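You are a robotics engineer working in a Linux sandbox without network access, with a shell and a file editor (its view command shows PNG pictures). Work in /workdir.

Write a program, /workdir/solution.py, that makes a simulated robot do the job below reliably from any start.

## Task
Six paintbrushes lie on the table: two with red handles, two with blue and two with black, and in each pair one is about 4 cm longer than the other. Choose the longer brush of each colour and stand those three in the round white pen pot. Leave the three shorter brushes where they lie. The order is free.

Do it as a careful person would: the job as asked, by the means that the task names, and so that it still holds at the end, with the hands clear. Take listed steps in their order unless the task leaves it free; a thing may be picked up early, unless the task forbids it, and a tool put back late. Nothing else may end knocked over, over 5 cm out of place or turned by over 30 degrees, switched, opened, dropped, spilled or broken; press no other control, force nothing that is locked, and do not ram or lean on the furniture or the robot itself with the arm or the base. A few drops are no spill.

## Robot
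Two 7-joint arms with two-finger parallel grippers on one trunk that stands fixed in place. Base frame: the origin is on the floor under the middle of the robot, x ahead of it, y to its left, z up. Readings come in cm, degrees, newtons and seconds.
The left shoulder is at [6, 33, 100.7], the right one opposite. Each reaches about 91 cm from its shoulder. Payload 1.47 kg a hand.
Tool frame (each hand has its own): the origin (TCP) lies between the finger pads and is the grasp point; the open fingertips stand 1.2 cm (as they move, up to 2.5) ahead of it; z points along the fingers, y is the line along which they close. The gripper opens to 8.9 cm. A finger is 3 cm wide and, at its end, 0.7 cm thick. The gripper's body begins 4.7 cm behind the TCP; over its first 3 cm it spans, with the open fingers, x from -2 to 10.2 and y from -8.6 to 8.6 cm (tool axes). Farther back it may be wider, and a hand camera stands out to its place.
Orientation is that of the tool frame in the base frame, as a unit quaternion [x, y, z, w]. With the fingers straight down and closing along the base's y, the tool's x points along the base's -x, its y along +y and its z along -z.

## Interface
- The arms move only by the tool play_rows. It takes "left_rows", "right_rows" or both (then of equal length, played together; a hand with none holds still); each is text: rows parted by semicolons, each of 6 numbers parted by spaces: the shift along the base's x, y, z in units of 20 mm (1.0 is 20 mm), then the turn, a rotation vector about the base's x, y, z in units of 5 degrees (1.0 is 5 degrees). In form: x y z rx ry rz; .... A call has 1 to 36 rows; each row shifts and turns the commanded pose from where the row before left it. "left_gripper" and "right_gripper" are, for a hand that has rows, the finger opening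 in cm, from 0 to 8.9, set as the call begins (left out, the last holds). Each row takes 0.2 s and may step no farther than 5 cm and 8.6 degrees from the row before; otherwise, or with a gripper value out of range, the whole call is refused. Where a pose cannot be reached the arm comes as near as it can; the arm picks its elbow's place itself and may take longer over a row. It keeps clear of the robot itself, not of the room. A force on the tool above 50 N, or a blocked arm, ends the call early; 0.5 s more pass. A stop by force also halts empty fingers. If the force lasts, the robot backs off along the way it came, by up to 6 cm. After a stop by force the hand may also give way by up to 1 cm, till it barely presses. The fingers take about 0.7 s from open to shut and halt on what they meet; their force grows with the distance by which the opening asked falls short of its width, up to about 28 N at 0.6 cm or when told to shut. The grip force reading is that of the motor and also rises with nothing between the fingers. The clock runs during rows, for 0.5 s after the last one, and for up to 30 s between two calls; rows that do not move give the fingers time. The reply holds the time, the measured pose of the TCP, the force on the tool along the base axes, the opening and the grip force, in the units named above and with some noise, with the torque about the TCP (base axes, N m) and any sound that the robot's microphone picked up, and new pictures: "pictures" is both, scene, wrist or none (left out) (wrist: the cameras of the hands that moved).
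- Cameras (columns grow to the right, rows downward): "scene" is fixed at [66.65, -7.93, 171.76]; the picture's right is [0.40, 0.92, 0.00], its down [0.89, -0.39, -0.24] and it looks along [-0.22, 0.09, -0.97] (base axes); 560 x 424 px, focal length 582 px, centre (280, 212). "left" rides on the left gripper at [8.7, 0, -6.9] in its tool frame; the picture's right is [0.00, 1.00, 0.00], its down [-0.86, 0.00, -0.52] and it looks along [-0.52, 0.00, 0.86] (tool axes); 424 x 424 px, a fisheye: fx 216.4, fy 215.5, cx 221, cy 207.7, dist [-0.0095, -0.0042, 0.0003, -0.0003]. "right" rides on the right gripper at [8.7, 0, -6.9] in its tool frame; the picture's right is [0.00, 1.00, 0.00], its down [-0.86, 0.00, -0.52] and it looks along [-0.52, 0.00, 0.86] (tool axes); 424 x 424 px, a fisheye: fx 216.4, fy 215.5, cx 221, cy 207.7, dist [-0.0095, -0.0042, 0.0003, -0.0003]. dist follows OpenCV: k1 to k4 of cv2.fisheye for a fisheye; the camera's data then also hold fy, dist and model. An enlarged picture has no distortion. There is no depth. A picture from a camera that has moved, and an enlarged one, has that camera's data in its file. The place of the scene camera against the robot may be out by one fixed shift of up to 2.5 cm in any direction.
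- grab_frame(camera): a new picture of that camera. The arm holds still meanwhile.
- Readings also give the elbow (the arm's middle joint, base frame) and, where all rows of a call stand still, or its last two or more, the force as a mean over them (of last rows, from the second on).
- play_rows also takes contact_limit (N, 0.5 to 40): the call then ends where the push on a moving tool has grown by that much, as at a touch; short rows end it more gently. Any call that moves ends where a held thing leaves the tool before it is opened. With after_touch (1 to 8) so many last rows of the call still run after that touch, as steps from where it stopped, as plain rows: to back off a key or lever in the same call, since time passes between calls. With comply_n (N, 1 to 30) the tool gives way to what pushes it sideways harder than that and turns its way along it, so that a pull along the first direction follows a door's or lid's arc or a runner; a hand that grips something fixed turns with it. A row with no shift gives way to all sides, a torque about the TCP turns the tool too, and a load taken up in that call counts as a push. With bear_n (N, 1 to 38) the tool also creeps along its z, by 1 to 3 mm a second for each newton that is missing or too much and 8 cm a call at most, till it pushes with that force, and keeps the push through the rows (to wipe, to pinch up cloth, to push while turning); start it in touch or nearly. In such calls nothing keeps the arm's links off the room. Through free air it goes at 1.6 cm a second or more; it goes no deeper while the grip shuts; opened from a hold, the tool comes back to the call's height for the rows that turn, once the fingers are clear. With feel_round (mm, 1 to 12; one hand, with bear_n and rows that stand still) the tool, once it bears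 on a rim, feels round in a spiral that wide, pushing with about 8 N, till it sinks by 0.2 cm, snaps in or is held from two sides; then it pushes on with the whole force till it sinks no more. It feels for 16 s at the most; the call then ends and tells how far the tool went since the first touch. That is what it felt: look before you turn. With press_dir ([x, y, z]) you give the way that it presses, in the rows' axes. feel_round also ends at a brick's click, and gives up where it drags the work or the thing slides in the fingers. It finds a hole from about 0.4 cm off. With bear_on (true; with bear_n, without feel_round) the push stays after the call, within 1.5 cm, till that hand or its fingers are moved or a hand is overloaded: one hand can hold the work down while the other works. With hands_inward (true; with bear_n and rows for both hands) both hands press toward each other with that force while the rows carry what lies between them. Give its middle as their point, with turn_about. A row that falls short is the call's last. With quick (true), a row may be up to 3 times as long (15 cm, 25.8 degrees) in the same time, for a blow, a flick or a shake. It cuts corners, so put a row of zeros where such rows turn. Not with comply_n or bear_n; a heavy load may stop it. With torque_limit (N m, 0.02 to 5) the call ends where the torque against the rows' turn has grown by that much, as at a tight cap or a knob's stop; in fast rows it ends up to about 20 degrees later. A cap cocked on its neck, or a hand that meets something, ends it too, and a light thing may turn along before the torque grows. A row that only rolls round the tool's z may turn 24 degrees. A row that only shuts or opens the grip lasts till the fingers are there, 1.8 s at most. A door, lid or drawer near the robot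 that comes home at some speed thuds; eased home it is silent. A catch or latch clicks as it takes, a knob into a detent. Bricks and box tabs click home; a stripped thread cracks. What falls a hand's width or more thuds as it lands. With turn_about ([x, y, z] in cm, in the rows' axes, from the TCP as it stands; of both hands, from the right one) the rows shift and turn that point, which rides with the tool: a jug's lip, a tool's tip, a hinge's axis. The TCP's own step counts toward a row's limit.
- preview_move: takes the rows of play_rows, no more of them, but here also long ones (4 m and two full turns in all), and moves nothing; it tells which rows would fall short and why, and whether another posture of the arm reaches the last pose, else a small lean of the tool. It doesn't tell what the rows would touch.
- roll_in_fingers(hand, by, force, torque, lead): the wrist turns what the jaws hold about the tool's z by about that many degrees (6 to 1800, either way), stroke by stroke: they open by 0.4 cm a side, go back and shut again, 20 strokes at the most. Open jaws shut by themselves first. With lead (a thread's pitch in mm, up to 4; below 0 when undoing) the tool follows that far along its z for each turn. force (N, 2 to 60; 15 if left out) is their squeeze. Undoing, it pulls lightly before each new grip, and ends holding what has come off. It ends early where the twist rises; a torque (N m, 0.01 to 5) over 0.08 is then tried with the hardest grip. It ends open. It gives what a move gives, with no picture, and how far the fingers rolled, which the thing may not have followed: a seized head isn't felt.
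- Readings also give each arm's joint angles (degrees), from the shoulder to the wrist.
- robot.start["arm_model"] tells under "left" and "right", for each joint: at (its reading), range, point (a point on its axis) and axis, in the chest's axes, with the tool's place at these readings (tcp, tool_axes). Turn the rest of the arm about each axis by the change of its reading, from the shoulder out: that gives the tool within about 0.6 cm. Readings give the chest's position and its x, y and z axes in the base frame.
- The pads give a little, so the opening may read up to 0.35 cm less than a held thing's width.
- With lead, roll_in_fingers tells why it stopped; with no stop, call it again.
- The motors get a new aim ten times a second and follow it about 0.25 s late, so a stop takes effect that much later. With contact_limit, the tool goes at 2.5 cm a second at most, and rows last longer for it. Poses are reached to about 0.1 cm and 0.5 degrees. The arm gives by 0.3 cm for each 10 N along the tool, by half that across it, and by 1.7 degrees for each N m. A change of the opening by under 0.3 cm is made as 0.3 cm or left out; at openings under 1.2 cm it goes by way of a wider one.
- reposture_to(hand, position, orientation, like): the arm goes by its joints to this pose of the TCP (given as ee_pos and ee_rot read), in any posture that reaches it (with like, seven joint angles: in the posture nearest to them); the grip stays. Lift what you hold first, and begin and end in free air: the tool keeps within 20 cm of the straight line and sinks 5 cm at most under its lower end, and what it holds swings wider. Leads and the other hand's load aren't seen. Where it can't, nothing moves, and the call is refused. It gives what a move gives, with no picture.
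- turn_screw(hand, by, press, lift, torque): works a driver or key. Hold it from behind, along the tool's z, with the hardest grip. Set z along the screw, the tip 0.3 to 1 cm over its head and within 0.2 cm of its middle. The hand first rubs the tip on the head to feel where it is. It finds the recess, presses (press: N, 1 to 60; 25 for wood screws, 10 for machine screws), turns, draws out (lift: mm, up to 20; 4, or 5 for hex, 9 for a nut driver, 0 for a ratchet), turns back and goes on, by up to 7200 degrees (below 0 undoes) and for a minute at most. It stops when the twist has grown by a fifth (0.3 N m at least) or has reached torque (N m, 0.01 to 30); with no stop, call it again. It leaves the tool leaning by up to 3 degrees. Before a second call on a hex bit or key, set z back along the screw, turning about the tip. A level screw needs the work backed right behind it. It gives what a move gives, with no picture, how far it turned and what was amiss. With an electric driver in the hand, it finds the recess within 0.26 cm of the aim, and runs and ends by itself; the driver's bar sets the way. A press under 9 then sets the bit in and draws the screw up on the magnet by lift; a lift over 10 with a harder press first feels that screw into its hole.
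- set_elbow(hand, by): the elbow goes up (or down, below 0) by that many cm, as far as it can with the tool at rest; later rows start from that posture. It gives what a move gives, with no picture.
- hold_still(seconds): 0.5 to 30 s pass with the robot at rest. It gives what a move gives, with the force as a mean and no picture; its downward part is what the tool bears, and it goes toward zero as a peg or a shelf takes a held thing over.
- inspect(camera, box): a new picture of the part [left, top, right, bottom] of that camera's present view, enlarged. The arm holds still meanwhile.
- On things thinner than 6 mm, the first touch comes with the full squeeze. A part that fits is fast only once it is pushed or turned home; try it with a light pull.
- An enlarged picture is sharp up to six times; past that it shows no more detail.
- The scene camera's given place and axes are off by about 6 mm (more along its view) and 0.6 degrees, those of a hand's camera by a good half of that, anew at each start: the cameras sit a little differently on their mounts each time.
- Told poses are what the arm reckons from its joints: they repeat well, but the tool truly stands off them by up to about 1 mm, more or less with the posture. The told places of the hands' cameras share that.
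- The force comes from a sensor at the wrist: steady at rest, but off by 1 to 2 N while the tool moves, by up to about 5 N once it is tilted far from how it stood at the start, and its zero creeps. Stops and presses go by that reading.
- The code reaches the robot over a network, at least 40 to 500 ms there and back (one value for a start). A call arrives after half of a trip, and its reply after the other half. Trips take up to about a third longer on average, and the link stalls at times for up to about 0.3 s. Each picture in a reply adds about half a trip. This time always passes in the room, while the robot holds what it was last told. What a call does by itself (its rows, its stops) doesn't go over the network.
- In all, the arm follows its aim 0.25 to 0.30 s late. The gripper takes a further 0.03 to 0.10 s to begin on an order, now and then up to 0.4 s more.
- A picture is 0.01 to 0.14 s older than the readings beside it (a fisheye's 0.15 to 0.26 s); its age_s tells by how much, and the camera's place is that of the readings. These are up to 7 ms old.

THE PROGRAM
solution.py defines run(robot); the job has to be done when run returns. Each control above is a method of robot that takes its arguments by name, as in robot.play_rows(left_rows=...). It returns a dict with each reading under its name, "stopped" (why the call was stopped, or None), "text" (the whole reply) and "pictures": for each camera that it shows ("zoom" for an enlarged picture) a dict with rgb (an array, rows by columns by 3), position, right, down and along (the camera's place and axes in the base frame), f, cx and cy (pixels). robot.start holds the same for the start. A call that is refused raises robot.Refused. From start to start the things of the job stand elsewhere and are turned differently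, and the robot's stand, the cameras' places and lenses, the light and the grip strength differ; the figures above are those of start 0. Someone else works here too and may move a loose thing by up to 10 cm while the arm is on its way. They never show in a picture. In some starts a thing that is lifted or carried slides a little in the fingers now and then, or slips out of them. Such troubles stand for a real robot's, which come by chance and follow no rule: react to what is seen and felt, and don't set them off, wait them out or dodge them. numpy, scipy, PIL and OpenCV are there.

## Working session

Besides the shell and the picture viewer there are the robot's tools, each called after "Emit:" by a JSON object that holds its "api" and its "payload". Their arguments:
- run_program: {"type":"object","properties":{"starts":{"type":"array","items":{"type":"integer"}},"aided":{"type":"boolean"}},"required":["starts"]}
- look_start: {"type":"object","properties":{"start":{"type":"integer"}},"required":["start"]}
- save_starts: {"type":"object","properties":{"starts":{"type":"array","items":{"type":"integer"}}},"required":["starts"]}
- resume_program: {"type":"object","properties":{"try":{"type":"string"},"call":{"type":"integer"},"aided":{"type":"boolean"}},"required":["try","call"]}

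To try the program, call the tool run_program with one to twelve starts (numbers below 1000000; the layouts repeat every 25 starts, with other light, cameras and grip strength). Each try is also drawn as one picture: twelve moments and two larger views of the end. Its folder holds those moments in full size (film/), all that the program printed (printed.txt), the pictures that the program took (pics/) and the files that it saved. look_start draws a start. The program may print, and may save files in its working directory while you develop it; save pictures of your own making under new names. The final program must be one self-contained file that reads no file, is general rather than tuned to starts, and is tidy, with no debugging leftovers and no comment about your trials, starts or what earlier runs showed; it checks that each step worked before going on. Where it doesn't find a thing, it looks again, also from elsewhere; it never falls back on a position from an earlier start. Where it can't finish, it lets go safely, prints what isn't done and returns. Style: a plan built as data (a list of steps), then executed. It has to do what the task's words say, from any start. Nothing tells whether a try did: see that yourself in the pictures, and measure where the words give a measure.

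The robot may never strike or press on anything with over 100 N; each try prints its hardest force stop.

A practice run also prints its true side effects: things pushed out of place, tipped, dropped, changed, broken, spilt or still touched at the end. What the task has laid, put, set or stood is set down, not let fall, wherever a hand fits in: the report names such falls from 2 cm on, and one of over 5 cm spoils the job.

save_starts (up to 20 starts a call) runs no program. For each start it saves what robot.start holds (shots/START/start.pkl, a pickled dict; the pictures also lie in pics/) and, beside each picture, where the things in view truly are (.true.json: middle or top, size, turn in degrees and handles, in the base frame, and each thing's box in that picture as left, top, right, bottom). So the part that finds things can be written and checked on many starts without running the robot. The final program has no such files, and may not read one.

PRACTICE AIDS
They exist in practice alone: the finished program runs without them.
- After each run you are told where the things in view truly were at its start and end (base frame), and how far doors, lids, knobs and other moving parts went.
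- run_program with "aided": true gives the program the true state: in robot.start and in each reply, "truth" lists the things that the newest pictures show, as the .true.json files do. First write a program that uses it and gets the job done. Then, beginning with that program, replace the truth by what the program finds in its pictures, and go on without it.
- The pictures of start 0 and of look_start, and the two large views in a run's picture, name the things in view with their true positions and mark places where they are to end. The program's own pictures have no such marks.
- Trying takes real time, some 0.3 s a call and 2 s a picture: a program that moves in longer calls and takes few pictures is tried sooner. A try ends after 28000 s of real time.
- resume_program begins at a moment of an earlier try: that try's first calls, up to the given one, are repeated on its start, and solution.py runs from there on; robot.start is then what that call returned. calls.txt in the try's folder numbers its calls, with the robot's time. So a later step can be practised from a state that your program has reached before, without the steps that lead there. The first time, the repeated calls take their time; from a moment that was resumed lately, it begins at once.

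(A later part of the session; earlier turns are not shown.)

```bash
    def gap_to_pot(self, balls):
        """The free room between balls and the pot with what stands in it."""
        offset = balls[:, :3] - self.pot
        out, over = np.linalg.norm(offset[:, :2], axis=1) - POT_RADIUS, offset[:, 2] - POT_HEIGHT
        gap = np.hypot(np.maximum(out, 0.0), np.maximum(over, 0.0)) - balls[:, 3]
        return min(gap.min(), self.gap_to_brushes(balls, self.standing.values()))

    def gap_to_lying(self, balls, but):
        others = [brush for colour, brush in self.lying.items() if colour != but]
        return self.gap_to_brushes(balls, others + list(self.shorter.values()))

    def gap_overall(self, balls):
        over_table = np.min(balls[:, 2] - balls[:, 3]) - self.table.z - 2.0
        return over_table if self.pot is None else min(over_table, self.gap_to_pot(balls))

    @staticmethod
    def gap_to_brushes(balls, brushes):
        return min((np.min(brush.distance(balls[:, :3]) - balls[:, 3]) - HANDLE_RADIUS for brush in brushes),
                   default=np.inf)


@dataclass
class Grasp:
    pose: Pose          # with the fingertips on the table
    opening: float
    cost: float


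@dataclass
class Seat:
    """How a brush is to lean in the pot: its foot's place from the pot's, and its direction."""
    foot: np.ndarray
    way: np.ndarray
    cost: float

    def pose(self, pot, held, depth=1.0):
        """The tool's pose on the way in: from over the pot's mouth (depth 0) to seated (depth 1)."""
        rest = self.foot + self.way * (POT_HEIGHT - self.foot[2]) / self.way[2]
        over = 0.5 * (self.foot + rest) * [0.8, 0.8, 0.0] + (POT_HEIGHT + 2.0) * UP
        pitch = np.degrees(np.arcsin(self.way[2]) + np.arctan2(held.way[2], held.way[0]))
        axes = tool_axes(bearing(self.way), pitch)
        return Pose(pot + over + depth * (self.foot - over) - axes @ held.foot, axes)


def shortfall(value, wish):
    return max(0.0, wish - value)


def choose_grasp(scene, arm, brush, for_pot):
    """The plainest grasp in reach, or None. One for the pot is near the ferrule, with the camera over the bristles."""
    places = {7.6: 0.0, 6.9: 0.4, 8.6: 0.5}
    if not for_pot:
        places.update({10.5: 0.8, 13.0: 1.5, 15.5: 2.5, 4.6: 3.0})
    grasps = []
    for place, pitch, roll, turn in product(places, (0, 8, -8, 16, -16, 25, -25, 35, -35), (0, 4, -4, 9, -9),
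                                            (0,) if for_pot else (0, 180)):
        axes = spin(brush.way, roll) @ tool_axes(bearing(brush.way) + turn, pitch)
        pose = Pose(brush.point(place) - axes @ [-1.2 * np.sign(pitch), 0.0, FINGERTIP - 0.35], axes)
        for opening in (2.4, 1.7):
            balls = placed(hand_balls(opening), pose)
            room = scene.gap_to_pot(balls)
            cost = (places[place] + (pitch / 16.0) ** 2 + abs(pitch) / 20.0 + (roll / 5.5) ** 2 + turn / 150.0
                    + (2.4 - opening) / 2.0 + shortfall(room, 2.0)
                    + 6.0 * shortfall(scene.gap_to_lying(balls, brush.colour), 0.4))
            if room > 0.7:
                grasps.append(Grasp(pose, opening, cost))
    for grasp in sorted(grasps, key=lambda g: g.cost):
        postures = (arm.chain.solve(grasp.pose.shifted(height * UP)) for height in (HOVER, 0.0))
        if all(joints is not None and scene.gap_to_pot(arm.balls(joints)) > 0.5 for joints in postures):
            return grasp
    return None


def choose_seat(scene, arm, held):
    """The seat in reach that lets the brush fall least and keeps clear of the others, or None."""
    reach = POT_RADIUS - POT_WALL - HANDLE_RADIUS - 0.4
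    ahead = bearing(scene.pot - arm.chain.shoulder)
    later = [placed(hand_balls(2.4), Pose(brush.point(7.6) + (FINGERTIP + lift) * UP, tool_axes(bearing(brush.way))))
             for colour, brush in scene.lying.items() if colour != held.colour for lift in (0.0, HOVER, 2 * HOVER)]
    hand, others, seats = hand_balls(RELEASE), scene.standing.values(), []
    for turn, aside, back, lift in product(range(-75, 76, 15), (0.0, -0.7, 0.7, -1.3, 1.3, -1.9, 1.9),
                                           (1.0, 0.55, 0.1), (0.25, 1.0, 2.0)):
        lean, half = heading(ahead + float(turn)), np.sqrt(reach ** 2 - aside ** 2)
        middle = aside * np.cross(UP, lean)
        foot = middle - back * half * lean + (POT_FLOOR + lift) * UP
        seat = Seat(foot, unit(middle + half * lean + POT_HEIGHT * UP - foot), 0.0)
        poses = [seat.pose(scene.pot, held, depth) for depth in (1.0, 0.85, 0.7, 0.5, 0.25, 0.0)]
        room = scene.gap_to_pot(np.concatenate([placed(hand, pose) for pose in poses]))
        if room < 0.15:
            continue
        slid = unit((2 * half + 1.0) * lean + (POT_HEIGHT - POT_FLOOR) * UP)
        settled = replace(held, way=slid,
                          tip=scene.pot + middle - (half + 0.6) * lean + POT_FLOOR * UP + held.length * slid)
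        shaft = balls_at(np.concatenate([held.moved(pose).points(40) for pose in poses]), 0.35)
        at_rest = balls_at(settled.points(40), 0.35)
        fall = lift + held.length / 2 * (seat.way[2] - 0.8)
        seat.cost = (fall + 3.0 * shortfall(1.6, fall) + (turn / 55.0) ** 2 + 3.0 * shortfall(room, 0.9)
                     + 3.0 * shortfall(scene.gap_to_brushes(shaft, others), 0.3)
                     + 2.0 * shortfall(scene.gap_to_brushes(at_rest, others), 0.0)
                     + 0.5 * max((shortfall(ball_gap(at_rest, balls), 4.0) for balls in later), default=0.0))
        seats.append(seat)
    for seat in sorted(seats, key=lambda s: s.cost)[:250]:
        if all(arm.chain.solve(seat.pose(scene.pot, held, depth).shifted(heading(ahead))) is not None
               for depth in (0.0, 1.0)):
            return seat
    return None


def choose_spot(scene, arm, held, taker):
    """The tool's pose for laying the held brush on a free spot where the arm `taker` gets at it well, or None."""
    pitch = np.degrees(np.arctan2(held.way[2], abs(held.way[0]))) * np.sign(held.way[0])
    pinch = held.point((held.tip - [0.0, 0.0, FINGERTIP]) @ held.way)
    edge, spots = scene.table.area[0, 0], []
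    for x, y, yaw in product(np.arange(edge + 5.0, edge + 26.0, 3.0), np.arange(-30.0, 31.0, 3.0), range(0, 360, 30)):
        axes = tool_axes(yaw, pitch)
        pose = Pose(np.array([x, y, scene.table.z + HANDLE_RADIUS]) - axes @ pinch, axes)
        brush = held.moved(pose)
        regrasp = Pose(brush.point(7.6) + FINGERTIP * UP, tool_axes(bearing(brush.way)))
        shaft = balls_at(brush.points(12), HANDLE_RADIUS)
        hands = np.concatenate([shaft] + [placed(hand_balls(2.4), p) for p in (pose, regrasp)])
        room, beside = scene.gap_to_pot(hands), scene.gap_to_lying(shaft, held.colour)
        inside = shaft[:, 0].min() - edge
        if room > 1.5 and beside > 1.5 and inside > 1.0:
            stretch = np.linalg.norm((regrasp.at - taker.chain.shoulder)[:2])
            spots.append((shortfall(room, 7.0) + shortfall(beside, 4.0) + shortfall(inside, 6.0)
                          + shortfall(cdist(shaft[:, :3], scene.clutter).min(), 3.0) + shortfall(66.0, stretch)
                          + abs(wrap(bearing(brush.way) - bearing(scene.pot - taker.chain.shoulder))) / 150.0
                          + np.linalg.norm(pose.at - arm.pose.at) / 40.0, pose))
    for _, pose in sorted(spots, key=lambda spot: spot[0]):
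        if all(arm.chain.solve(pose.shifted(height * UP)) is not None for height in (HOVER + 2.0, 0.0)):
            return pose
    return None


def choose_route(scene, arm, other, goal):
    """The lowest clear way to a posture, as a list of postures, or None."""
    obstacle = other.balls()

    def room(joints):
        balls = arm.balls(joints)
        return min(scene.gap_overall(balls), ball_gap(balls, obstacle) - 2.0)

    def raised(joints, height):
        pose = arm.chain.forward(joints)[0]
        rise = scene.table.z + height - pose.at[2]
        if rise < 2.0:
            return []
        inward = unit((arm.chain.shoulder - pose.at) * [1, 1, 0])
        postures = (arm.chain.solve(pose.shifted(rise * UP + pull * inward), joints) for pull in range(0, 25, 3))
        return next(([posture] for posture in postures if posture is not None), [])

    need = min(2.0, room(arm.joints) - 0.2, room(goal) - 0.2)
    for first, second in sorted(product((0, 15, 22, 29, 36, 44), repeat=2), key=sum):
        route = [arm.joints] + raised(arm.joints, first) + raised(goal, second) + [goal]
        if all(room(joints) >= need for a, b in zip(route, route[1:])
               for joints in np.linspace(a, b, int(np.abs((a - b) * [1, 1, 1, 1, 0.6, 0.6, 0.3]).max() / 1.5) + 2)):
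            return route[1:]
    return None


# ---------------------------------------------------------------- the steps

class Job:
    """The robot, what it knows of the table, and the steps that plans are made of."""

    def __init__(self, robot):
        self.robot, self.scene = robot, Scene()
        self.arms = {hand: Arm(robot, hand) for hand in HANDS}

    def other(self, arm):
        return next(other for other in self.arms.values() if other is not arm)

    def nearest_arm(self, point):
        return min(self.arms.values(), key=lambda arm: np.linalg.norm(arm.chain.shoulder - point))

    def travel(self, arm, pose):
        """Takes the tool to a pose by a clear way."""
        goal = arm.chain.solve(pose)
        if goal is not None and np.abs(goal - arm.joints).max() < 0.5:
            return
        route = None if goal is None else choose_route(self.scene, arm, self.other(arm), goal)
        if route is None:
            raise Setback(f"the {arm.hand} arm finds no clear way")
        for joints in route:
            arm.swing(joints)

    def park(self, arm):
        """Takes the hand back to its own side, from where its camera overlooks the table."""
        at = arm.chain.shoulder * [1, 1, 0] + [32.0, 9.0 * arm.side, self.scene.table.z + 38.0]
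        if np.linalg.norm(at - arm.pose.at) > 1.0:
            self.travel(arm, Pose(at, tool_axes(-45.0 * arm.side, 35.0)))

    def sight(self, arm):
        return Sight(self.robot, arm.hand, arm.mount, self.scene.table)

    def look_at(self, arm, target, yaws, height, back=0.0):
        """A sight of a point on the table from `height` over it and `back` before it, or from as near as may be."""
        inward, obstacle = unit((arm.chain.shoulder - target) * [1, 1, 0]), self.other(arm).balls()
        for rise, pull, yaw in sorted(product((0, 5, 11), range(0, 40, 3), yaws), key=lambda c: 2 * c[0] + c[1]):
            eye = target + (height + rise) * UP - back * heading(yaw) + pull * inward
            axes = tool_axes(yaw, np.degrees(np.arctan2((target - eye) @ heading(yaw), height + rise)) + 3.0)
            pose = Pose(eye - axes @ CAMERA, axes)
            joints = arm.chain.solve(pose)
            if joints is None:
                continue
            balls, gaze = arm.balls(joints), balls_at(np.linspace(eye, target + 6.0 * UP, 20), 4.0)
            if self.scene.gap_overall(balls) > 2.5 and ball_gap(balls, obstacle) > 6.0 and ball_gap(gaze, obstacle) > 0:
                self.travel(arm, pose)
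                return self.sight(arm)
        raise Setback(f"the {arm.hand} hand finds no place to look from")

    def sweep(self):
        """Looks over the table from one place after the other; yields the brushes seen from each."""
        scene, edge = self.scene, self.scene.table.area[0, 0]
        for (depth, y, height), arm in product(((14, 22, 40), (24, 20, 36), (10, 3, 34), (12, 38, 32), (26, 2, 32),
                                                (8, 22, 28), (24, 38, 32)), self.arms.values()):
            target = np.array([edge + depth, y * arm.side, scene.table.z])
            if abs(self.other(arm).pose.at[1] - target[1]) < 36.0:
                self.park(self.other(arm))
            sight = self.look_at(arm, target, [0.0], height)
            area = around(target, 0.6 * height)[0], around(target, height)[1]
            if scene.pot is None:
                rough = find_pot(sight, area, scene.table)
                scene.pot = None if rough is None else self.spot_pot(sight, rough, 2.0)
            scene.clutter = np.r_[scene.clutter, find_clutter(sight, area, scene.table)]
            yield find_brushes(sight, area, scene.table)

    def spot_pot(self, sight, near, within):
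        sight.enlarge([near, near + POT_HEIGHT * UP], POT_RADIUS + within + 1.0)
        return find_pot(sight, around(near, within), self.scene.table)

    def pot_has_moved(self, sight, slack):
        """Looks for the pot, and takes its new place if that is more than `slack` from the known one."""
        scene = self.scene
        pot = self.spot_pot(sight, scene.pot, 2.5)
        if pot is None:
            pot = self.spot_pot(sight, scene.pot, 13.0)
        if pot is None:
            raise Setback("the pot isn't where it was")
        shift = pot - scene.pot
        print("   pot", pot.round(2), sight.hand)  # DEV
        if np.linalg.norm(shift) <= slack:
            return False
        scene.pot = pot
        scene.standing = {colour: replace(brush, tip=brush.tip + shift) for colour, brush in scene.standing.items()}
        return np.linalg.norm(shift) > 1.0

    def note(self, brushes):
        """Takes the places of brushes that were seen lying."""
        scene = self.scene
        for brush in sorted(brushes, key=lambda b: b.length):
            print("   seen", brush.colour, brush.middle.round(2), round(bearing(brush.way), 1), round(brush.length, 1), round(brush.tuft, 2))  # DEV
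            if scene.is_wanted(brush) and brush.colour not in scene.standing:
                scene.lying[brush.colour] = replace(brush, length=scene.wanted[brush.colour].length)

    def see_tuft(self, arm, brush, within, normal):
        """The tip and root of a brush's bristles, close before the camera: as expected where they are out of view."""
        sight, ends = self.sight(arm), brush.point(np.array([0.0, brush.tuft]))
        if not sight.sample(brush.point(np.array([[-1.0, brush.tuft + 0.5]])))[1].all():
            return ends
        sight.enlarge(ends, within[0] + 0.5)
        return measure_tuft(sight, ends.mean(axis=0), brush.way, within, normal)

    def check_hold(self, arm):
        """Sees how the brush sits in the fingers now."""
        brush = arm.held.moved(arm.pose)
        ends = self.see_tuft(arm, brush, (3.5, 0.8), np.cross(brush.way, arm.pose.axes[:, 1]))
        if ends is None:
            arm.pause()
            raise Setback(f"the {brush.colour} brush has shifted in the fingers")
        slid = (np.mean(ends, axis=0) - brush.point(brush.tuft / 2)) @ brush.way
        print("   hold slid", round(slid, 2), "tuft", round(np.linalg.norm(ends[0] - ends[1]), 2), round(brush.tuft, 2), "gap", arm.gap, arm.held.middle.round(2))  # DEV
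        arm.held = replace(arm.held, tip=arm.held.tip + slid * arm.held.way)

    def touch_down(self, arm, pose, force):
        """Lowers the fingertips till they touch the table."""
        if not arm.slide(pose.shifted(0.7 * UP), 0.4, contact_limit=force):
            arm.slide(pose.shifted(-0.5 * UP), 0.08, contact_limit=force)
        return arm.pose.at[2] - pose.at[2] < 0.6

    def calibrate(self):
        """Step: finds the table's height and how the hands' cameras sit on their mounts."""
        pictures, level = [], self.arms["left"].chain.shoulder[2]
        for arm in self.arms.values():
            arm.set_fingers(2.4)
        for (x, y, z, yaw, pitch), arm in product(((60, 26, 4, -140, 0), (54, 24, 7, -25, 50), (55, 22, 7, 0, 5)),
                                                  self.arms.values()):
            arm.swing(arm.chain.solve(Pose(np.array([x, y * arm.side, level + z]), tool_axes(yaw * arm.side, pitch))))
            pictures.append((arm.hand, self.robot.grab_frame(camera=arm.hand)["pictures"][arm.hand]))
        self.scene.table, mounts = calibrate(pictures, level - 27.0)
        for hand, arm in self.arms.items():
            arm.mount = mounts[hand]

    def compare(self):
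        """Step: finds the pot and the six brushes, and picks out the longer one of each colour."""
        scene, sightings, pairs = self.scene, [], {}
        for brushes in self.sweep():
            for brush in brushes:
                same = [s for s in sightings if s[-1].colour == brush.colour and np.linalg.norm(s[-1].tip - brush.tip) < 1.5]
                if same:
                    same[0].append(brush)
                else:
                    sightings.append([brush])
            known = [sorted(same, key=lambda b: b.length)[len(same) // 2] for same in sightings]
            for colour in COLOURS:
                fitting = [(a, b) for a, b in product(known, known)
                           if a.colour == b.colour == colour and abs(a.length - b.length - LONGER_BY) < 1.5]
                if fitting:
                    pairs[colour] = min(fitting, key=lambda pair: abs(pair[0].length - pair[1].length - LONGER_BY))
            if len(pairs) == len(COLOURS) and scene.pot is not None:
                break
        if not pairs or scene.pot is None:
            raise Setback("the pot or the brushes weren't found")
        usual = np.median([longer.length for longer, _ in pairs.values()])
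        for colour in COLOURS:
            if colour in pairs:
                scene.wanted[colour], scene.shorter[colour] = pairs[colour]
                print(f"{colour}: {pairs[colour][0].length:.1f} and {pairs[colour][1].length:.1f} cm long")
            else:
                scene.wanted.update({colour: b for b in known if b.colour == colour and abs(b.length - usual) < 1.2})
        scene.lying = dict(scene.wanted)

    def search(self):
        """Step: finds again whatever has been lost from sight."""
        scene = self.scene
        if scene.pot is not None:
            self.review()
        if scene.pot is not None and not self.missing():
            return
        pot_was_lost = scene.pot is None
        for brushes in self.sweep():
            self.note(brushes)
            if scene.pot is not None and (pot_was_lost or not self.missing()):
                return
        raise Setback("not found: " + ", ".join(self.missing() or ["the pot"]))

    def missing(self):
        held = [arm.held.colour for arm in self.arms.values() if arm.held is not None]
        return [colour for colour in self.scene.wanted
                if colour not in [*self.scene.lying, *self.scene.standing, *held]]

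    def fetch(self, hand, colour, for_pot):
        """Step: picks the longer brush of a colour off the table."""
        scene, arm = self.scene, self.arms[hand]
        self.park(self.other(arm))
        brush = scene.lying[colour]
        sight = self.look_at(arm, brush.middle, [bearing(brush.way)], 28.0)
        del scene.lying[colour]
        self.note(find_brushes(sight, around(brush.middle, 14.5), scene.table))
        if colour not in scene.lying:
            raise Setback(f"the {colour} brush isn't where it was")
        brush = scene.lying[colour]
        if np.linalg.norm(brush.middle - scene.pot) < 42.0:
            self.pot_has_moved(self.sight(self.other(arm)), 1.5)
        grasp = choose_grasp(scene, arm, brush, for_pot)
        if grasp is None:
            raise Setback(f"the {hand} hand doesn't get at the {colour} brush")
        if abs(arm.gap - grasp.opening) > 0.3:
            arm.set_fingers(grasp.opening)
        pose = grasp.pose
        self.travel(arm, pose.shifted(HOVER * UP))
        for height in (1.4, 0.0):
            ends = self.see_tuft(arm, brush, (1.0, 0.8), UP)
            if ends is None or unit(ends[0] - ends[1]) @ brush.way < np.cos(np.radians(6.0)):
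                raise Setback(f"the {colour} brush has moved")
            shift = np.mean(ends, axis=0) - brush.point(brush.tuft / 2)
            print("   tuft shift", shift.round(2), "cost", round(grasp.cost, 2))  # DEV
            pose, brush = pose.shifted(shift), replace(brush, tip=brush.tip + shift)
            if height:
                clear = not arm.slide(pose.shifted(height * UP), 0.5, contact_limit=5.0)
            else:
                clear = self.touch_down(arm, pose, 4.0)
            if not clear:
                raise Setback(f"the {hand} hand met something over the {colour} brush")
        print("   touch", (arm.pose.at - pose.at).round(2))  # DEV
        arm.set_fingers(0.0)
        if not 0.25 < arm.gap < 1.25:
            raise Setback(f"the fingers didn't close on the {colour} brush")
        held = brush.moved(arm.pose.inverse())
        arm.held = replace(held, tip=held.tip * [1, 0, 1], way=unit(held.way * [1, 0, 1]))
        del scene.lying[colour]
        arm.slide(arm.pose.shifted(HOVER * UP), 0.8)
        self.check_hold(arm)

    def lay_down(self, hand):
        """Step: lays the held brush where the arm next to the pot can take it."""
        scene, arm = self.scene, self.arms[hand]
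        self.park(self.other(arm))
        pose = choose_spot(scene, arm, arm.held, self.nearest_arm(scene.pot))
        if pose is None:
            raise Setback("there is no free spot on the table")
        self.travel(arm, pose.shifted(HOVER * UP))
        if not any(self.touch_down(arm, pose, force) for force in (4.0, 8.0, 12.0)):
            raise Setback(f"the {arm.held.colour} brush doesn't come down on the table")
        brush, arm.held = arm.held.moved(pose), None
        scene.lying[brush.colour] = brush
        arm.set_fingers(2.4)
        arm.slide(arm.pose.shifted(HOVER * UP))

    def stand(self, hand):
        """Step: sets the held brush on the pot's floor, leaning at the rim, while the other hand watches the pot."""
        scene, arm = self.scene, self.arms[hand]
        watcher = self.other(arm)
        for _ in range(4):
            seat = choose_seat(scene, arm, arm.held)
            if seat is None:
                raise Setback(f"the {hand} hand can't stand the {arm.held.colour} brush as it holds it")
            print("   seat", seat.foot.round(1), round(bearing(seat.way)), round(np.degrees(np.arccos(seat.way[2]))), round(seat.cost, 2))  # DEV
            planned = arm.held
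            self.travel(arm, seat.pose(scene.pot, arm.held, 0.0))
            ahead = bearing(scene.pot - watcher.chain.shoulder)
            sight = self.look_at(watcher, scene.pot, ahead - watcher.side * np.array([15.0, 30.0, 0.0, 50.0, 70.0, -20.0]),
                                 42.0, 30.0)
            self.check_hold(arm)
            if not self.pot_has_moved(sight, 0.3) and np.linalg.norm(arm.held.foot - planned.foot) < 0.6:
                break
        else:
            raise Setback("the pot or the brush doesn't keep still")
        arm.slide(seat.pose(scene.pot, arm.held, 0.0))
        for depth, pace in ((0.3, 0.4), (0.9, 0.5), (1.0, 0.15)):
            goal = seat.pose(scene.pot, arm.held, depth)
            stopped = arm.slide(goal, pace, contact_limit=3.0)
            if np.linalg.norm(arm.pose.at - seat.pose(scene.pot, arm.held).at) < 1.0:
                break
            if stopped or np.linalg.norm(arm.pose.at - goal.at) > 0.6:
                raise Setback(f"the {arm.held.colour} brush doesn't go into the pot freely")
            self.check_hold(arm)
            if depth < 0.5 and self.pot_has_moved(self.sight(watcher), 1.0):
                raise Setback("the pot has moved")
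        brush, arm.held = arm.held.moved(arm.pose), None
        scene.standing[brush.colour] = brush
        arm.set_fingers(RELEASE)
        arm.slide(arm.pose.shifted(-HOVER * arm.pose.axes[:, 2]), 0.8)

    def review(self):
        """Step: sees from above and from aside which brushes stand in the pot."""
        scene = self.scene
        arm = self.nearest_arm(scene.pot)
        for parked in sorted(self.arms.values(), key=lambda a: -a.pose.at[2]):
            if parked is not arm:
                self.park(parked)
        ahead, sights = bearing(scene.pot - arm.chain.shoulder), []
        expected, found = [colour for colour in scene.wanted if colour not in scene.lying], {}
        for turn, back in ((0.0, 2.0), (10.0, 20.0), (-40.0, 16.0), (45.0, 14.0)):
            sights.append(self.look_at(arm, scene.pot, [ahead + turn], 45.0, back))
            if len(sights) == 1:
                self.pot_has_moved(sights[0], 0.0)
            sights[-1].enlarge([scene.pot + 17.0 * UP], 12.0)
            for colour, earlier in product(expected, sights[:-1]):
                found[colour] = found.get(colour) or find_standing([earlier, sights[-1]], scene.pot, scene.wanted[colour])
            if all(found.get(colour) for colour in expected):
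                break
        scene.standing = {colour: brush for colour, brush in found.items() if brush}
        for b in scene.standing.values(): print("   stands", b.colour, b.middle.round(1), round(bearing(b.way)), round(np.degrees(np.arcsin(b.way[2]))), (b.foot - scene.pot).round(1))  # DEV

    def back_off(self):
        """Step: after a setback, takes each hand straight up from the table or out of the pot."""
        scene = self.scene
        for arm in self.arms.values():
            arm.pause(1.0)
            if arm.held is None and arm.gap < 1.5:
                arm.set_fingers(RELEASE)
            rise = scene.table.z + FINGERTIP + HOVER - arm.pose.at[2]
            if arm.held is not None:
                foot = arm.held.moved(arm.pose).foot - scene.pot
                if np.linalg.norm(foot[:2]) < POT_RADIUS + 2.0:
                    rise = max(rise, POT_HEIGHT + 2.0 - foot[2])
            if rise > 1.0:
                arm.slide(arm.pose.shifted(rise * UP), 0.8)

    def withdraw(self):
        """Step: takes both hands clear of the table."""
        for arm in sorted(self.arms.values(), key=lambda a: -a.pose.at[2]):
            self.park(arm)


# ---------------------------------------------------------------- the plan

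def steps_for(job, colour):
    """The steps that bring one brush into the pot: with one hand, or by way of a better spot on the table."""
    scene, brush, ways = job.scene, job.scene.lying[colour], []
    taker = job.nearest_arm(scene.pot).hand
    for hand, arm in job.arms.items():
        grasp = choose_grasp(scene, arm, brush, True)
        seat = grasp and choose_seat(scene, arm, brush.moved(grasp.pose.inverse()))
        if seat:
            ways.append((grasp.cost + seat.cost + 0.3 * (hand != taker), [("fetch", hand, colour, True), ("stand", hand)]))
        grasp = choose_grasp(scene, arm, brush, False)
        if grasp:
            ways.append((grasp.cost + 4.0, [("fetch", hand, colour, False), ("lay_down", hand),
                                            ("fetch", taker, colour, True), ("stand", taker)]))
    return min(ways)[1] + [("review",)] if ways else []


def make_plan(job):
    """The list of steps for what can be done now, going by what is known; empty if there is nothing."""
    scene = job.scene
    if scene.table is None:
        return [("calibrate",), ("compare",)]
    if not scene.wanted:
        return [("compare",)]
    for hand, arm in job.arms.items():
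        if arm.held is not None:
            return [("lay_down", hand)]
    if scene.pot is None or job.missing():
        return [("search",)]
    order = sorted(scene.lying, key=lambda colour: np.linalg.norm(scene.lying[colour].point(4.0) - scene.pot))
    return [step for colour in order for step in steps_for(job, colour)]


def execute(job, plan):
    """Runs the steps in turn; False as soon as one of them fails."""
    for name, *arguments in plan:
        print(name, *arguments)
        try:
            getattr(job, name)(*arguments)
        except (Setback, job.robot.Refused) as reason:
            print("setback:", reason)
            return False
    return True


def run(robot):
    job = Job(robot)
    for _ in range(MOST_PLANS):
        plan = make_plan(job)
        if not plan:
            break
        if not execute(job, plan) and job.scene.table is not None:
            execute(job, [("back_off",)])
    if job.scene.table is not None:
        execute(job, [("lay_down", hand) for hand, arm in job.arms.items() if arm.held is not None] + [("withdraw",)])
    left = [colour for colour in COLOURS if colour not in job.scene.standing]
    print("not done: no longer " + ", ".join(left) + " brush was seen standing in the pot" if left
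          else "done: the three longer brushes stand in the pot")
EOF
sed -i 's/^FINGERTIP = .*/&\nHOVER = 6.0                                 # between a pose at the work and the one in free air before it\nRELEASE = 1.9                               # the opening that lets a brush go\nMOST_PLANS = 24/; s/^LONGEST_BRUSH = 25.5/&\nLONGER_BY = 4.0/' dev/a_head.py
cat > dev/harness.py <<'EOF'


_run = run
class _Spy:
    def __init__(s, robot):
        s.r = robot; s.start = robot.start; s.Refused = robot.Refused; s.last = robot.start; s.prev = {}
    def __getattr__(s, name):
        def call(**kw):
            r = getattr(s.r, name)(**kw)
            if 'time' in r:
                s.last = r
                h = kw.get('hand') or ('left' if 'left_rows' in kw else 'right')
                odd = name == 'reposture_to' and np.abs(np.array(kw['like']) - r[h + '_joint angles'])[[1, 3, 4, 5, 6]].max() > 8
                _log('      .', r['time'], name[:6], h[0], r[h + '_ee_pos'], r[h + '_finger_gap'], r[h + '_contact_force'], np.round(r[h + '_joint angles']).astype(int).tolist(), (r['stopped'] or '')[:110], 'ODD %s' % np.round(kw['like']) if odd else '')
            if name == 'grab_frame':
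                for t in r.get('truth', []):
                    if t['name'] == 'art brush' and t['centre'][2] > 77:
                        w = heading(t['yaw']) * np.cos(np.radians(t['tilt'])) + UP * np.sin(np.radians(t['tilt']))
                        msg = None
                        for h in HANDS:
                            p = Pose(np.array(s.last[h + '_ee_pos']), Rotation.from_quat(s.last[h + '_ee_rot']).as_matrix())
                            if s.last[h + '_finger_gap'] < 1.3 and np.linalg.norm(p.to_local(t['centre']) - [-3.6, 0, 2]) < 6:
                                msg = ('inhand', p.to_local(t['centre']).round(1).tolist(), (w @ p.axes).round(2).tolist())
                        key = (tuple(t['centre']), t['yaw'])
                        if key not in s.prev: _log('    T', t['centre'], t['yaw'], t['tilt'], t['foot_top_z'], *(msg or ()))
                        s.prev[key] = 1
            return r
        return call
_lines = []
def _log(*a): _lines.append(' '.join(str(x) for x in a))
def run(robot):
    import builtins, time, traceback
    global print
    print = _log; t = time.process_time()
    try: _run(_Spy(robot))
    except Exception: _log('CRASH', traceback.format_exc())
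    open('log.txt', 'w').write('\n'.join(_lines) + '\n')
    builtins.print(' | '.join(l[:400] for l in _lines if l.startswith(('setback', 'done', 'not done', 'CRASH')))[-700:], '| cpu %d' % (time.process_time() - t))
    _lines.clear()
EOF
cat > dev/build.sh <<'EOF'
#!/bin/bash
# build.sh dev|final
cd /workdir/dev; cat a_head.py b_view.py c_find.py d_chain.py e_plan.py > lib.py
if [ "$1" = final ]; then grep -v '# DEV$' lib.py > ../solution.py; else cat lib.py harness.py > ../solution.py; fi
cd ..; python3 -c "import solution"
EOF
chmod +x dev/build.sh; sed -i 's/d_chain.py > lib.py/d_chain.py e_plan.py > lib.py/' dev/off.py; dev/build.sh dev
```

```text
(no output)
```

Emit:
{"api": "run_program", "payload": {"starts": [0], "aided": true}}

```text
start 0: the program ran to its end; ended at 322 s after 499 calls; force stops 0; side effects: none; picture: runs/007_start0/film.png
truly, at the start (base frame, cm): art brush middle [71.0, 2.2, 76.5], turned -91.0 degrees; pen pot middle [58.2, -20.2, 80.9], turned -166.0 degrees; art brush middle [65.9, 10.7, 76.5], turned -98.0 degrees; art brush middle [53.1, -1.5, 76.5], turned -68.0 degrees; blue paintbrush middle [53.0, 36.8, 76.3], turned 0.0 degrees
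truly, at the end (base frame, cm): art brush middle [71.0, 2.2, 76.5], turned -91.0 degrees; pen pot middle [58.2, -20.2, 80.9], turned -166.0 degrees; art brush middle [65.9, 10.7, 76.5], turned -98.0 degrees; art brush middle [53.1, -1.5, 76.5], turned -68.0 degrees; blue paintbrush middle [53.0, 36.8, 76.3], turned 0.0 degrees; red paintbrush middle [60.0, 36.8, 76.4], turned 0.0 degrees
isn't where it was | setback: the pot isn't where it was | setback: the pot isn't where it was | setback: the pot isn't where it was | setback: the pot isn't where it was | setback: the pot isn't where it was | setback: the pot isn't where it was | setback: the pot isn't where it was | setback: the pot isn't where it was | setback: the pot isn't where it was | setback: the pot isn't where it was | setback: the pot isn't where it was | setback: the pot isn't where it was | setback: the pot isn't where it was | setback: the pot isn't where it was | setback: the pot isn't where it was | setback: the pot isn't where it was | not done: no longer red, blue, black brush was seen standing in the pot | cpu 141
```

```bash
cd /workdir && ls dev runs && wc -l dev/*.py && cat dev/build.sh && cat dev/a_head.py dev/b_view.py
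```

```text
dev:
a_geom.py
a_head.py
b_view.py
base.py
build.sh
c_find.py
collect.py
d_chain.py
e_plan.py
harness.py
kin.py
lib.py
mont.py
off.py
t_black.py
t_cal.py
t_find.py

runs:
002_start0
003_start0
004_start0
005_start1
005_start10
005_start11
005_start13
005_start14
005_start2
005_start3
005_start4
005_start5
005_start6
005_start7
005_start9
006_start10
006_start12
006_start14
006_start26
006_start27
006_start29
006_start30
006_start31
006_start34
006_start36
006_start39
006_start8
007_start0
   109 dev/a_geom.py
   125 dev/a_head.py
   145 dev/b_view.py
    26 dev/base.py
   238 dev/c_find.py
    26 dev/collect.py
   135 dev/d_chain.py
   556 dev/e_plan.py
    39 dev/harness.py
    16 dev/kin.py
  1199 dev/lib.py
    10 dev/mont.py
    21 dev/off.py
    15 dev/t_black.py
    10 dev/t_cal.py
    18 dev/t_find.py
  2688 total
#!/bin/bash
# build.sh dev|final
cd /workdir/dev; cat a_head.py b_view.py c_find.py d_chain.py e_plan.py > lib.py
if [ "$1" = final ]; then grep -v '# DEV$' lib.py > ../solution.py; else cat lib.py harness.py > ../solution.py; fi
cd ..; python3 -c "import solution"
"""Stands the longer red, blue and black paintbrush in the white pen pot, bristles up.

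Lengths are in cm and angles in degrees, in the robot's base frame unless said otherwise.
"""
from dataclasses import dataclass, field, replace
from itertools import combinations, product

import cv2
import numpy as np
from scipy import ndimage
from scipy.optimize import least_squares
from scipy.spatial.distance import cdist
from scipy.spatial.transform import Rotation

HANDS = ("left", "right")
COLOURS = ("red", "blue", "black")
UP = np.array([0.0, 0.0, 1.0])
WORK_AREA = ((38.0, 94.0), (-52.0, 60.0))   # what the arms can reach in front of the robot

POT_RADIUS, POT_HEIGHT, POT_WALL, POT_FLOOR = 4.0, 9.8, 0.3, 0.4
HANDLE_RADIUS = 0.45
LONGEST_BRUSH = 25.5
LONGER_BY = 4.0

CAMERA = np.array([8.7, 0.0, -6.9])         # in the tool's frame
FINGERTIP = 2.5                             # ahead of the TCP, with the fingers nearly shut
HOVER = 6.0                                 # between a pose at the work and the one in free air before it
RELEASE = 1.9                               # the opening that lets a brush go
MOST_PLANS = 24


class Setback(Exception):
    """A step didn't work; the plan has to be made anew."""


# ---------------------------------------------------------------- geometry

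def unit(v):
    v = np.asarray(v, float)
    return v / np.maximum(np.linalg.norm(v, axis=-1, keepdims=True), 1e-12)


def wrap(degrees):
    return (degrees + 180.0) % 360.0 - 180.0


def bearing(v):
    return float(np.degrees(np.arctan2(v[1], v[0])))


def heading(degrees):
    a = np.radians(degrees)
    return np.stack([np.cos(a), np.sin(a), np.zeros_like(a)], axis=-1)


def spin(axis, degrees):
    """The matrix of a turn about a unit axis."""
    x, y, z = axis
    cross = np.array([[0.0, -z, y], [z, 0.0, -x], [-y, x, 0.0]])
    a = np.radians(degrees)
    return np.eye(3) + np.sin(a) * cross + (1.0 - np.cos(a)) * cross @ cross


def tool_axes(yaw, pitch=0.0):
    """Fingers down with the camera on the side of `yaw`, then raised toward that side by `pitch`."""
    return spin(UP, yaw) @ spin((0, 1, 0), -pitch) @ np.diag([1.0, -1.0, -1.0])


def around(point, reach):
    return (point[0] - reach, point[0] + reach), (point[1] - reach, point[1] + reach)


@dataclass
class Pose:
    at: np.ndarray
    axes: np.ndarray

    def shifted(self, by):
        return Pose(self.at + by, self.axes)

    def inverse(self):
        return Pose(-self.at @ self.axes, self.axes.T)

    def to_base(self, points):
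        return np.asarray(points) @ self.axes.T + self.at

    def to_local(self, points):
        return (np.asarray(points) - self.at) @ self.axes


@dataclass
class Table:
    z: float
    area: np.ndarray


@dataclass(eq=False)
class Brush:
    colour: str
    tip: np.ndarray     # the point of the bristles
    way: np.ndarray     # from the handle's end to the tip
    length: float
    tuft: float         # the length of the bristles

    def point(self, from_tip):
        return self.tip - np.multiply.outer(from_tip, self.way)

    @property
    def foot(self):
        return self.point(self.length)

    @property
    def middle(self):
        return self.point(self.length / 2)

    def points(self, count=24):
        return self.point(np.linspace(0.0, self.length, count))

    def moved(self, pose):
        return replace(self, tip=pose.to_base(self.tip), way=pose.axes @ self.way)

    def distance(self, points):
        """From points to the brush's axis."""
        nearest = self.point(np.clip((self.tip - points) @ self.way, 0.0, self.length))
        return np.linalg.norm(points - nearest, axis=-1)


# ---------------------------------------------------------------- cameras

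class View:
    """A picture of a hand's camera, placed with regard to the error of the camera's mount."""

    def __init__(self, picture, mount):
        self.lens = picture
        self.rgb = np.array(picture["rgb"], np.float32)
        self.eye = self.place(picture, mount)

    @staticmethod
    def place(picture, mount):
        told = np.c_[picture["right"], picture["down"], picture["along"]]
        return Pose(picture["position"] + told @ mount[:3],
                    told @ Rotation.from_rotvec(mount[3:], degrees=True).as_matrix())

    def pixels(self, local):
        """Pixels of points given in the camera's axes."""
        lens = self.lens
        if lens.get("model") == "fisheye":
            radius = np.maximum(np.linalg.norm(local[..., :2], axis=-1, keepdims=True), 1e-9)
            angle = np.minimum(np.arctan2(radius, local[..., 2:]), 1.6)
            flat = local[..., :2] / radius * angle * np.polyval([*lens["dist"][::-1], 1.0], angle ** 2)
        else:
            flat = local[..., :2] / np.maximum(local[..., 2:], 1e-2)
        return flat * [lens["f"], lens.get("fy", lens["f"])] + [lens["cx"], lens["cy"]] - 0.5

    def sample(self, points):
        """Colours at a grid of points, and which of them are in the picture and not behind the hand."""
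        local = self.eye.to_local(points)
        pixels = np.clip(self.pixels(local), -9, 9999).astype(np.float32)
        height, width = self.rgb.shape[:2]
        seen = ((pixels > 1.5) & (pixels < [width - 2.5, height - 2.5])).all(axis=-1)
        seen &= (local[..., 1] < 0.05 * local[..., 2]) & (unit(local)[..., 2] > 0.56)
        return cv2.remap(self.rgb, pixels, None, cv2.INTER_LINEAR), seen

    def box_around(self, points):
        """The box to enlarge for a picture of these points."""
        local = self.eye.to_local(points)
        flat = np.clip(local[:, :2] / np.maximum(local[:, 2:], 1.0), -1.5, [1.5, 0.1])
        (x0, y0), (x1, y1) = flat.min(axis=0), flat.max(axis=0)
        a, b, c, d = self.pixels(np.array([[x0, y0, 1], [x1, y0, 1], [x1, y1, 1], [x0, y1, 1]]))
        box = np.array([max(a[0], d[0]), max(a[1], b[1]), min(b[0], c[0]), min(c[1], d[1])])
        height, width = self.rgb.shape[:2]
        return [int(v) for v in np.clip(box + [-1, -1, 3, 3], 0, [width, height] * 2)]


class Sight:
    """What a hand's camera sees from where it stands, in colours relative to the table's."""

    def __init__(self, robot, hand, mount, table):
        self.robot, self.hand, self.mount = robot, hand, mount
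        self.whole = View(robot.grab_frame(camera=hand)["pictures"][hand], mount)
        rgb, seen = self.whole.sample(level_grid(table.area, table.z, 0.5))
        if seen.sum() < 50:
            raise Setback(f"the {hand} camera doesn't see the table")
        self.whole.rgb /= np.maximum(np.median(rgb[seen], axis=0), 1.0)
        self.parts = []

    def enlarge(self, points, margin=0.0):
        """Adds a sharper picture of the room round these points."""
        box = self.whole.box_around((np.reshape(points, (-1, 1, 3)) + margin * np.r_[np.eye(3), -np.eye(3)])
                                    .reshape(-1, 3))
        if min(box[2] - box[0], box[3] - box[1]) < 12:
            return
        view = View(self.robot.inspect(camera=self.hand, box=box)["pictures"]["zoom"], self.mount)
        lens, (height, width) = view.lens, view.rgb.shape[:2]
        probes = view.eye.to_base(level_grid(((3, width - 3), (3, height - 3)), lens["f"], 4.0)
                                  - [lens["cx"], lens["cy"], 0])
        (known, seen), (new, _) = self.whole.sample(probes), view.sample(probes)
        if seen.sum() > 50:
            view.rgb *= known[seen].mean(axis=0) / np.maximum(new[seen].mean(axis=0), 1.0)
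            self.parts = sorted(self.parts + [view], key=lambda v: v.lens["f"])

    def cover(self, area, z):
        """Adds sharper pictures of a level area, tile by tile."""
        xs, ys = (np.linspace(low, high, int(np.ceil((high - low) / 30.0)) + 1) for low, high in area)
        for x0, x1 in zip(xs, xs[1:]):
            for y0, y1 in zip(ys, ys[1:]):
                self.enlarge([[x, y, z] for x in (x0, x1) for y in (y0, y1)], 0.5)

    def sample(self, points):
        """As View.sample, each point from the sharpest picture that shows it."""
        rgb, seen = self.whole.sample(points)
        x, y, z = np.moveaxis(self.whole.eye.to_local(points), -1, 0).astype(np.float32)
        x, y = x / np.maximum(z, 0.01), y / np.maximum(z, 0.01)
        for view in self.parts:
            f, cx, cy = (np.float32(view.lens[name]) for name in ("f", "cx", "cy"))
            u, v = x * f + cx - 0.5, y * f + cy - 0.5
            shown = (u > 1.5) & (v > 1.5) & (u < view.rgb.shape[1] - 2.5) & (v < view.rgb.shape[0] - 2.5)
            if shown.any():
                np.copyto(rgb, cv2.remap(view.rgb, u, v, cv2.INTER_LINEAR), where=shown[..., None])
        rgb[~seen] = 1.0
        return rgb, seen


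def level_grid(area, z, step):
    (x0, x1), (y0, y1) = area
    x, y = np.meshgrid(np.arange(x0, x1, step), np.arange(y0, y1, step), indexing="ij")
    return np.stack([x, y, np.full_like(x, z)], axis=-1)


def calibrate(pictures, guess):
    """The table and each camera's mount error, from marks on the table that several pictures show."""
    step = 0.15
    sift, grid, marks = cv2.SIFT_create(1500, contrastThreshold=0.015), level_grid(WORK_AREA, guess, step), []
    for hand, picture in pictures:
        view = View(picture, np.zeros(6))
        rgb, seen = view.sample(grid)
        grey = rgb.mean(axis=-1)
        grey = np.clip(grey * 100.0 / np.median(grey[seen]), 0, 255).astype(np.uint8)
        spots, codes = sift.detectAndCompute(grey, ndimage.binary_erosion(seen, iterations=8).astype(np.uint8))
        if len(spots) > 20:
            points = grid[0, 0] + step * np.array([[spot.pt[1] - 0.25, spot.pt[0] - 0.25, 0.0] for spot in spots])
            marks.append((HANDS.index(hand), picture, view.eye.to_local(points), codes))
    pairs = []
    for (i, first, rays, codes), (j, second, other_rays, other_codes) in combinations(marks, 2):
        good = [a for a, b in cv2.BFMatcher().knnMatch(codes, other_codes, 2) if a.distance < 0.75 * b.distance]
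        pairs.append(((i, first, rays[[m.queryIdx for m in good]]),
                      (j, second, other_rays[[m.trainIdx for m in good]])))
    if not pairs:
        raise Setback("the cameras show no table")

    def landings(values, side):
        places = []
        for camera, picture, rays in (pair[side] for pair in pairs):
            eye = View.place(picture, values[1:].reshape(2, 6)[camera])
            rays = rays @ eye.axes.T
            places.append(eye.at[:2] + rays[:, :2] * (values[0] - eye.at[2]) / rays[:, 2:])
        return np.concatenate(places)

    def gaps(values):
        return landings(values, 0) - landings(values, 1)

    values = max((np.r_[z, np.zeros(12)] for z in np.arange(guess - 15, guess + 15, 0.25)),
                 key=lambda v: np.sum(np.linalg.norm(gaps(v), axis=1) < 1.0))
    for within in (2.0, 0.3):
        keep = np.linalg.norm(gaps(values), axis=1) < within
        if keep.sum() < 60:
            raise Setback("the cameras don't agree on the table")
        values = least_squares(lambda v: np.r_[gaps(v)[keep].ravel() / 0.15, v[1:] / 0.3], values, loss="soft_l1").x
    area = np.percentile(landings(values, 0)[keep], [0.5, 99.5], axis=0).T
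    return Table(values[0], area), dict(zip(HANDS, values[1:].reshape(2, 6)))
```

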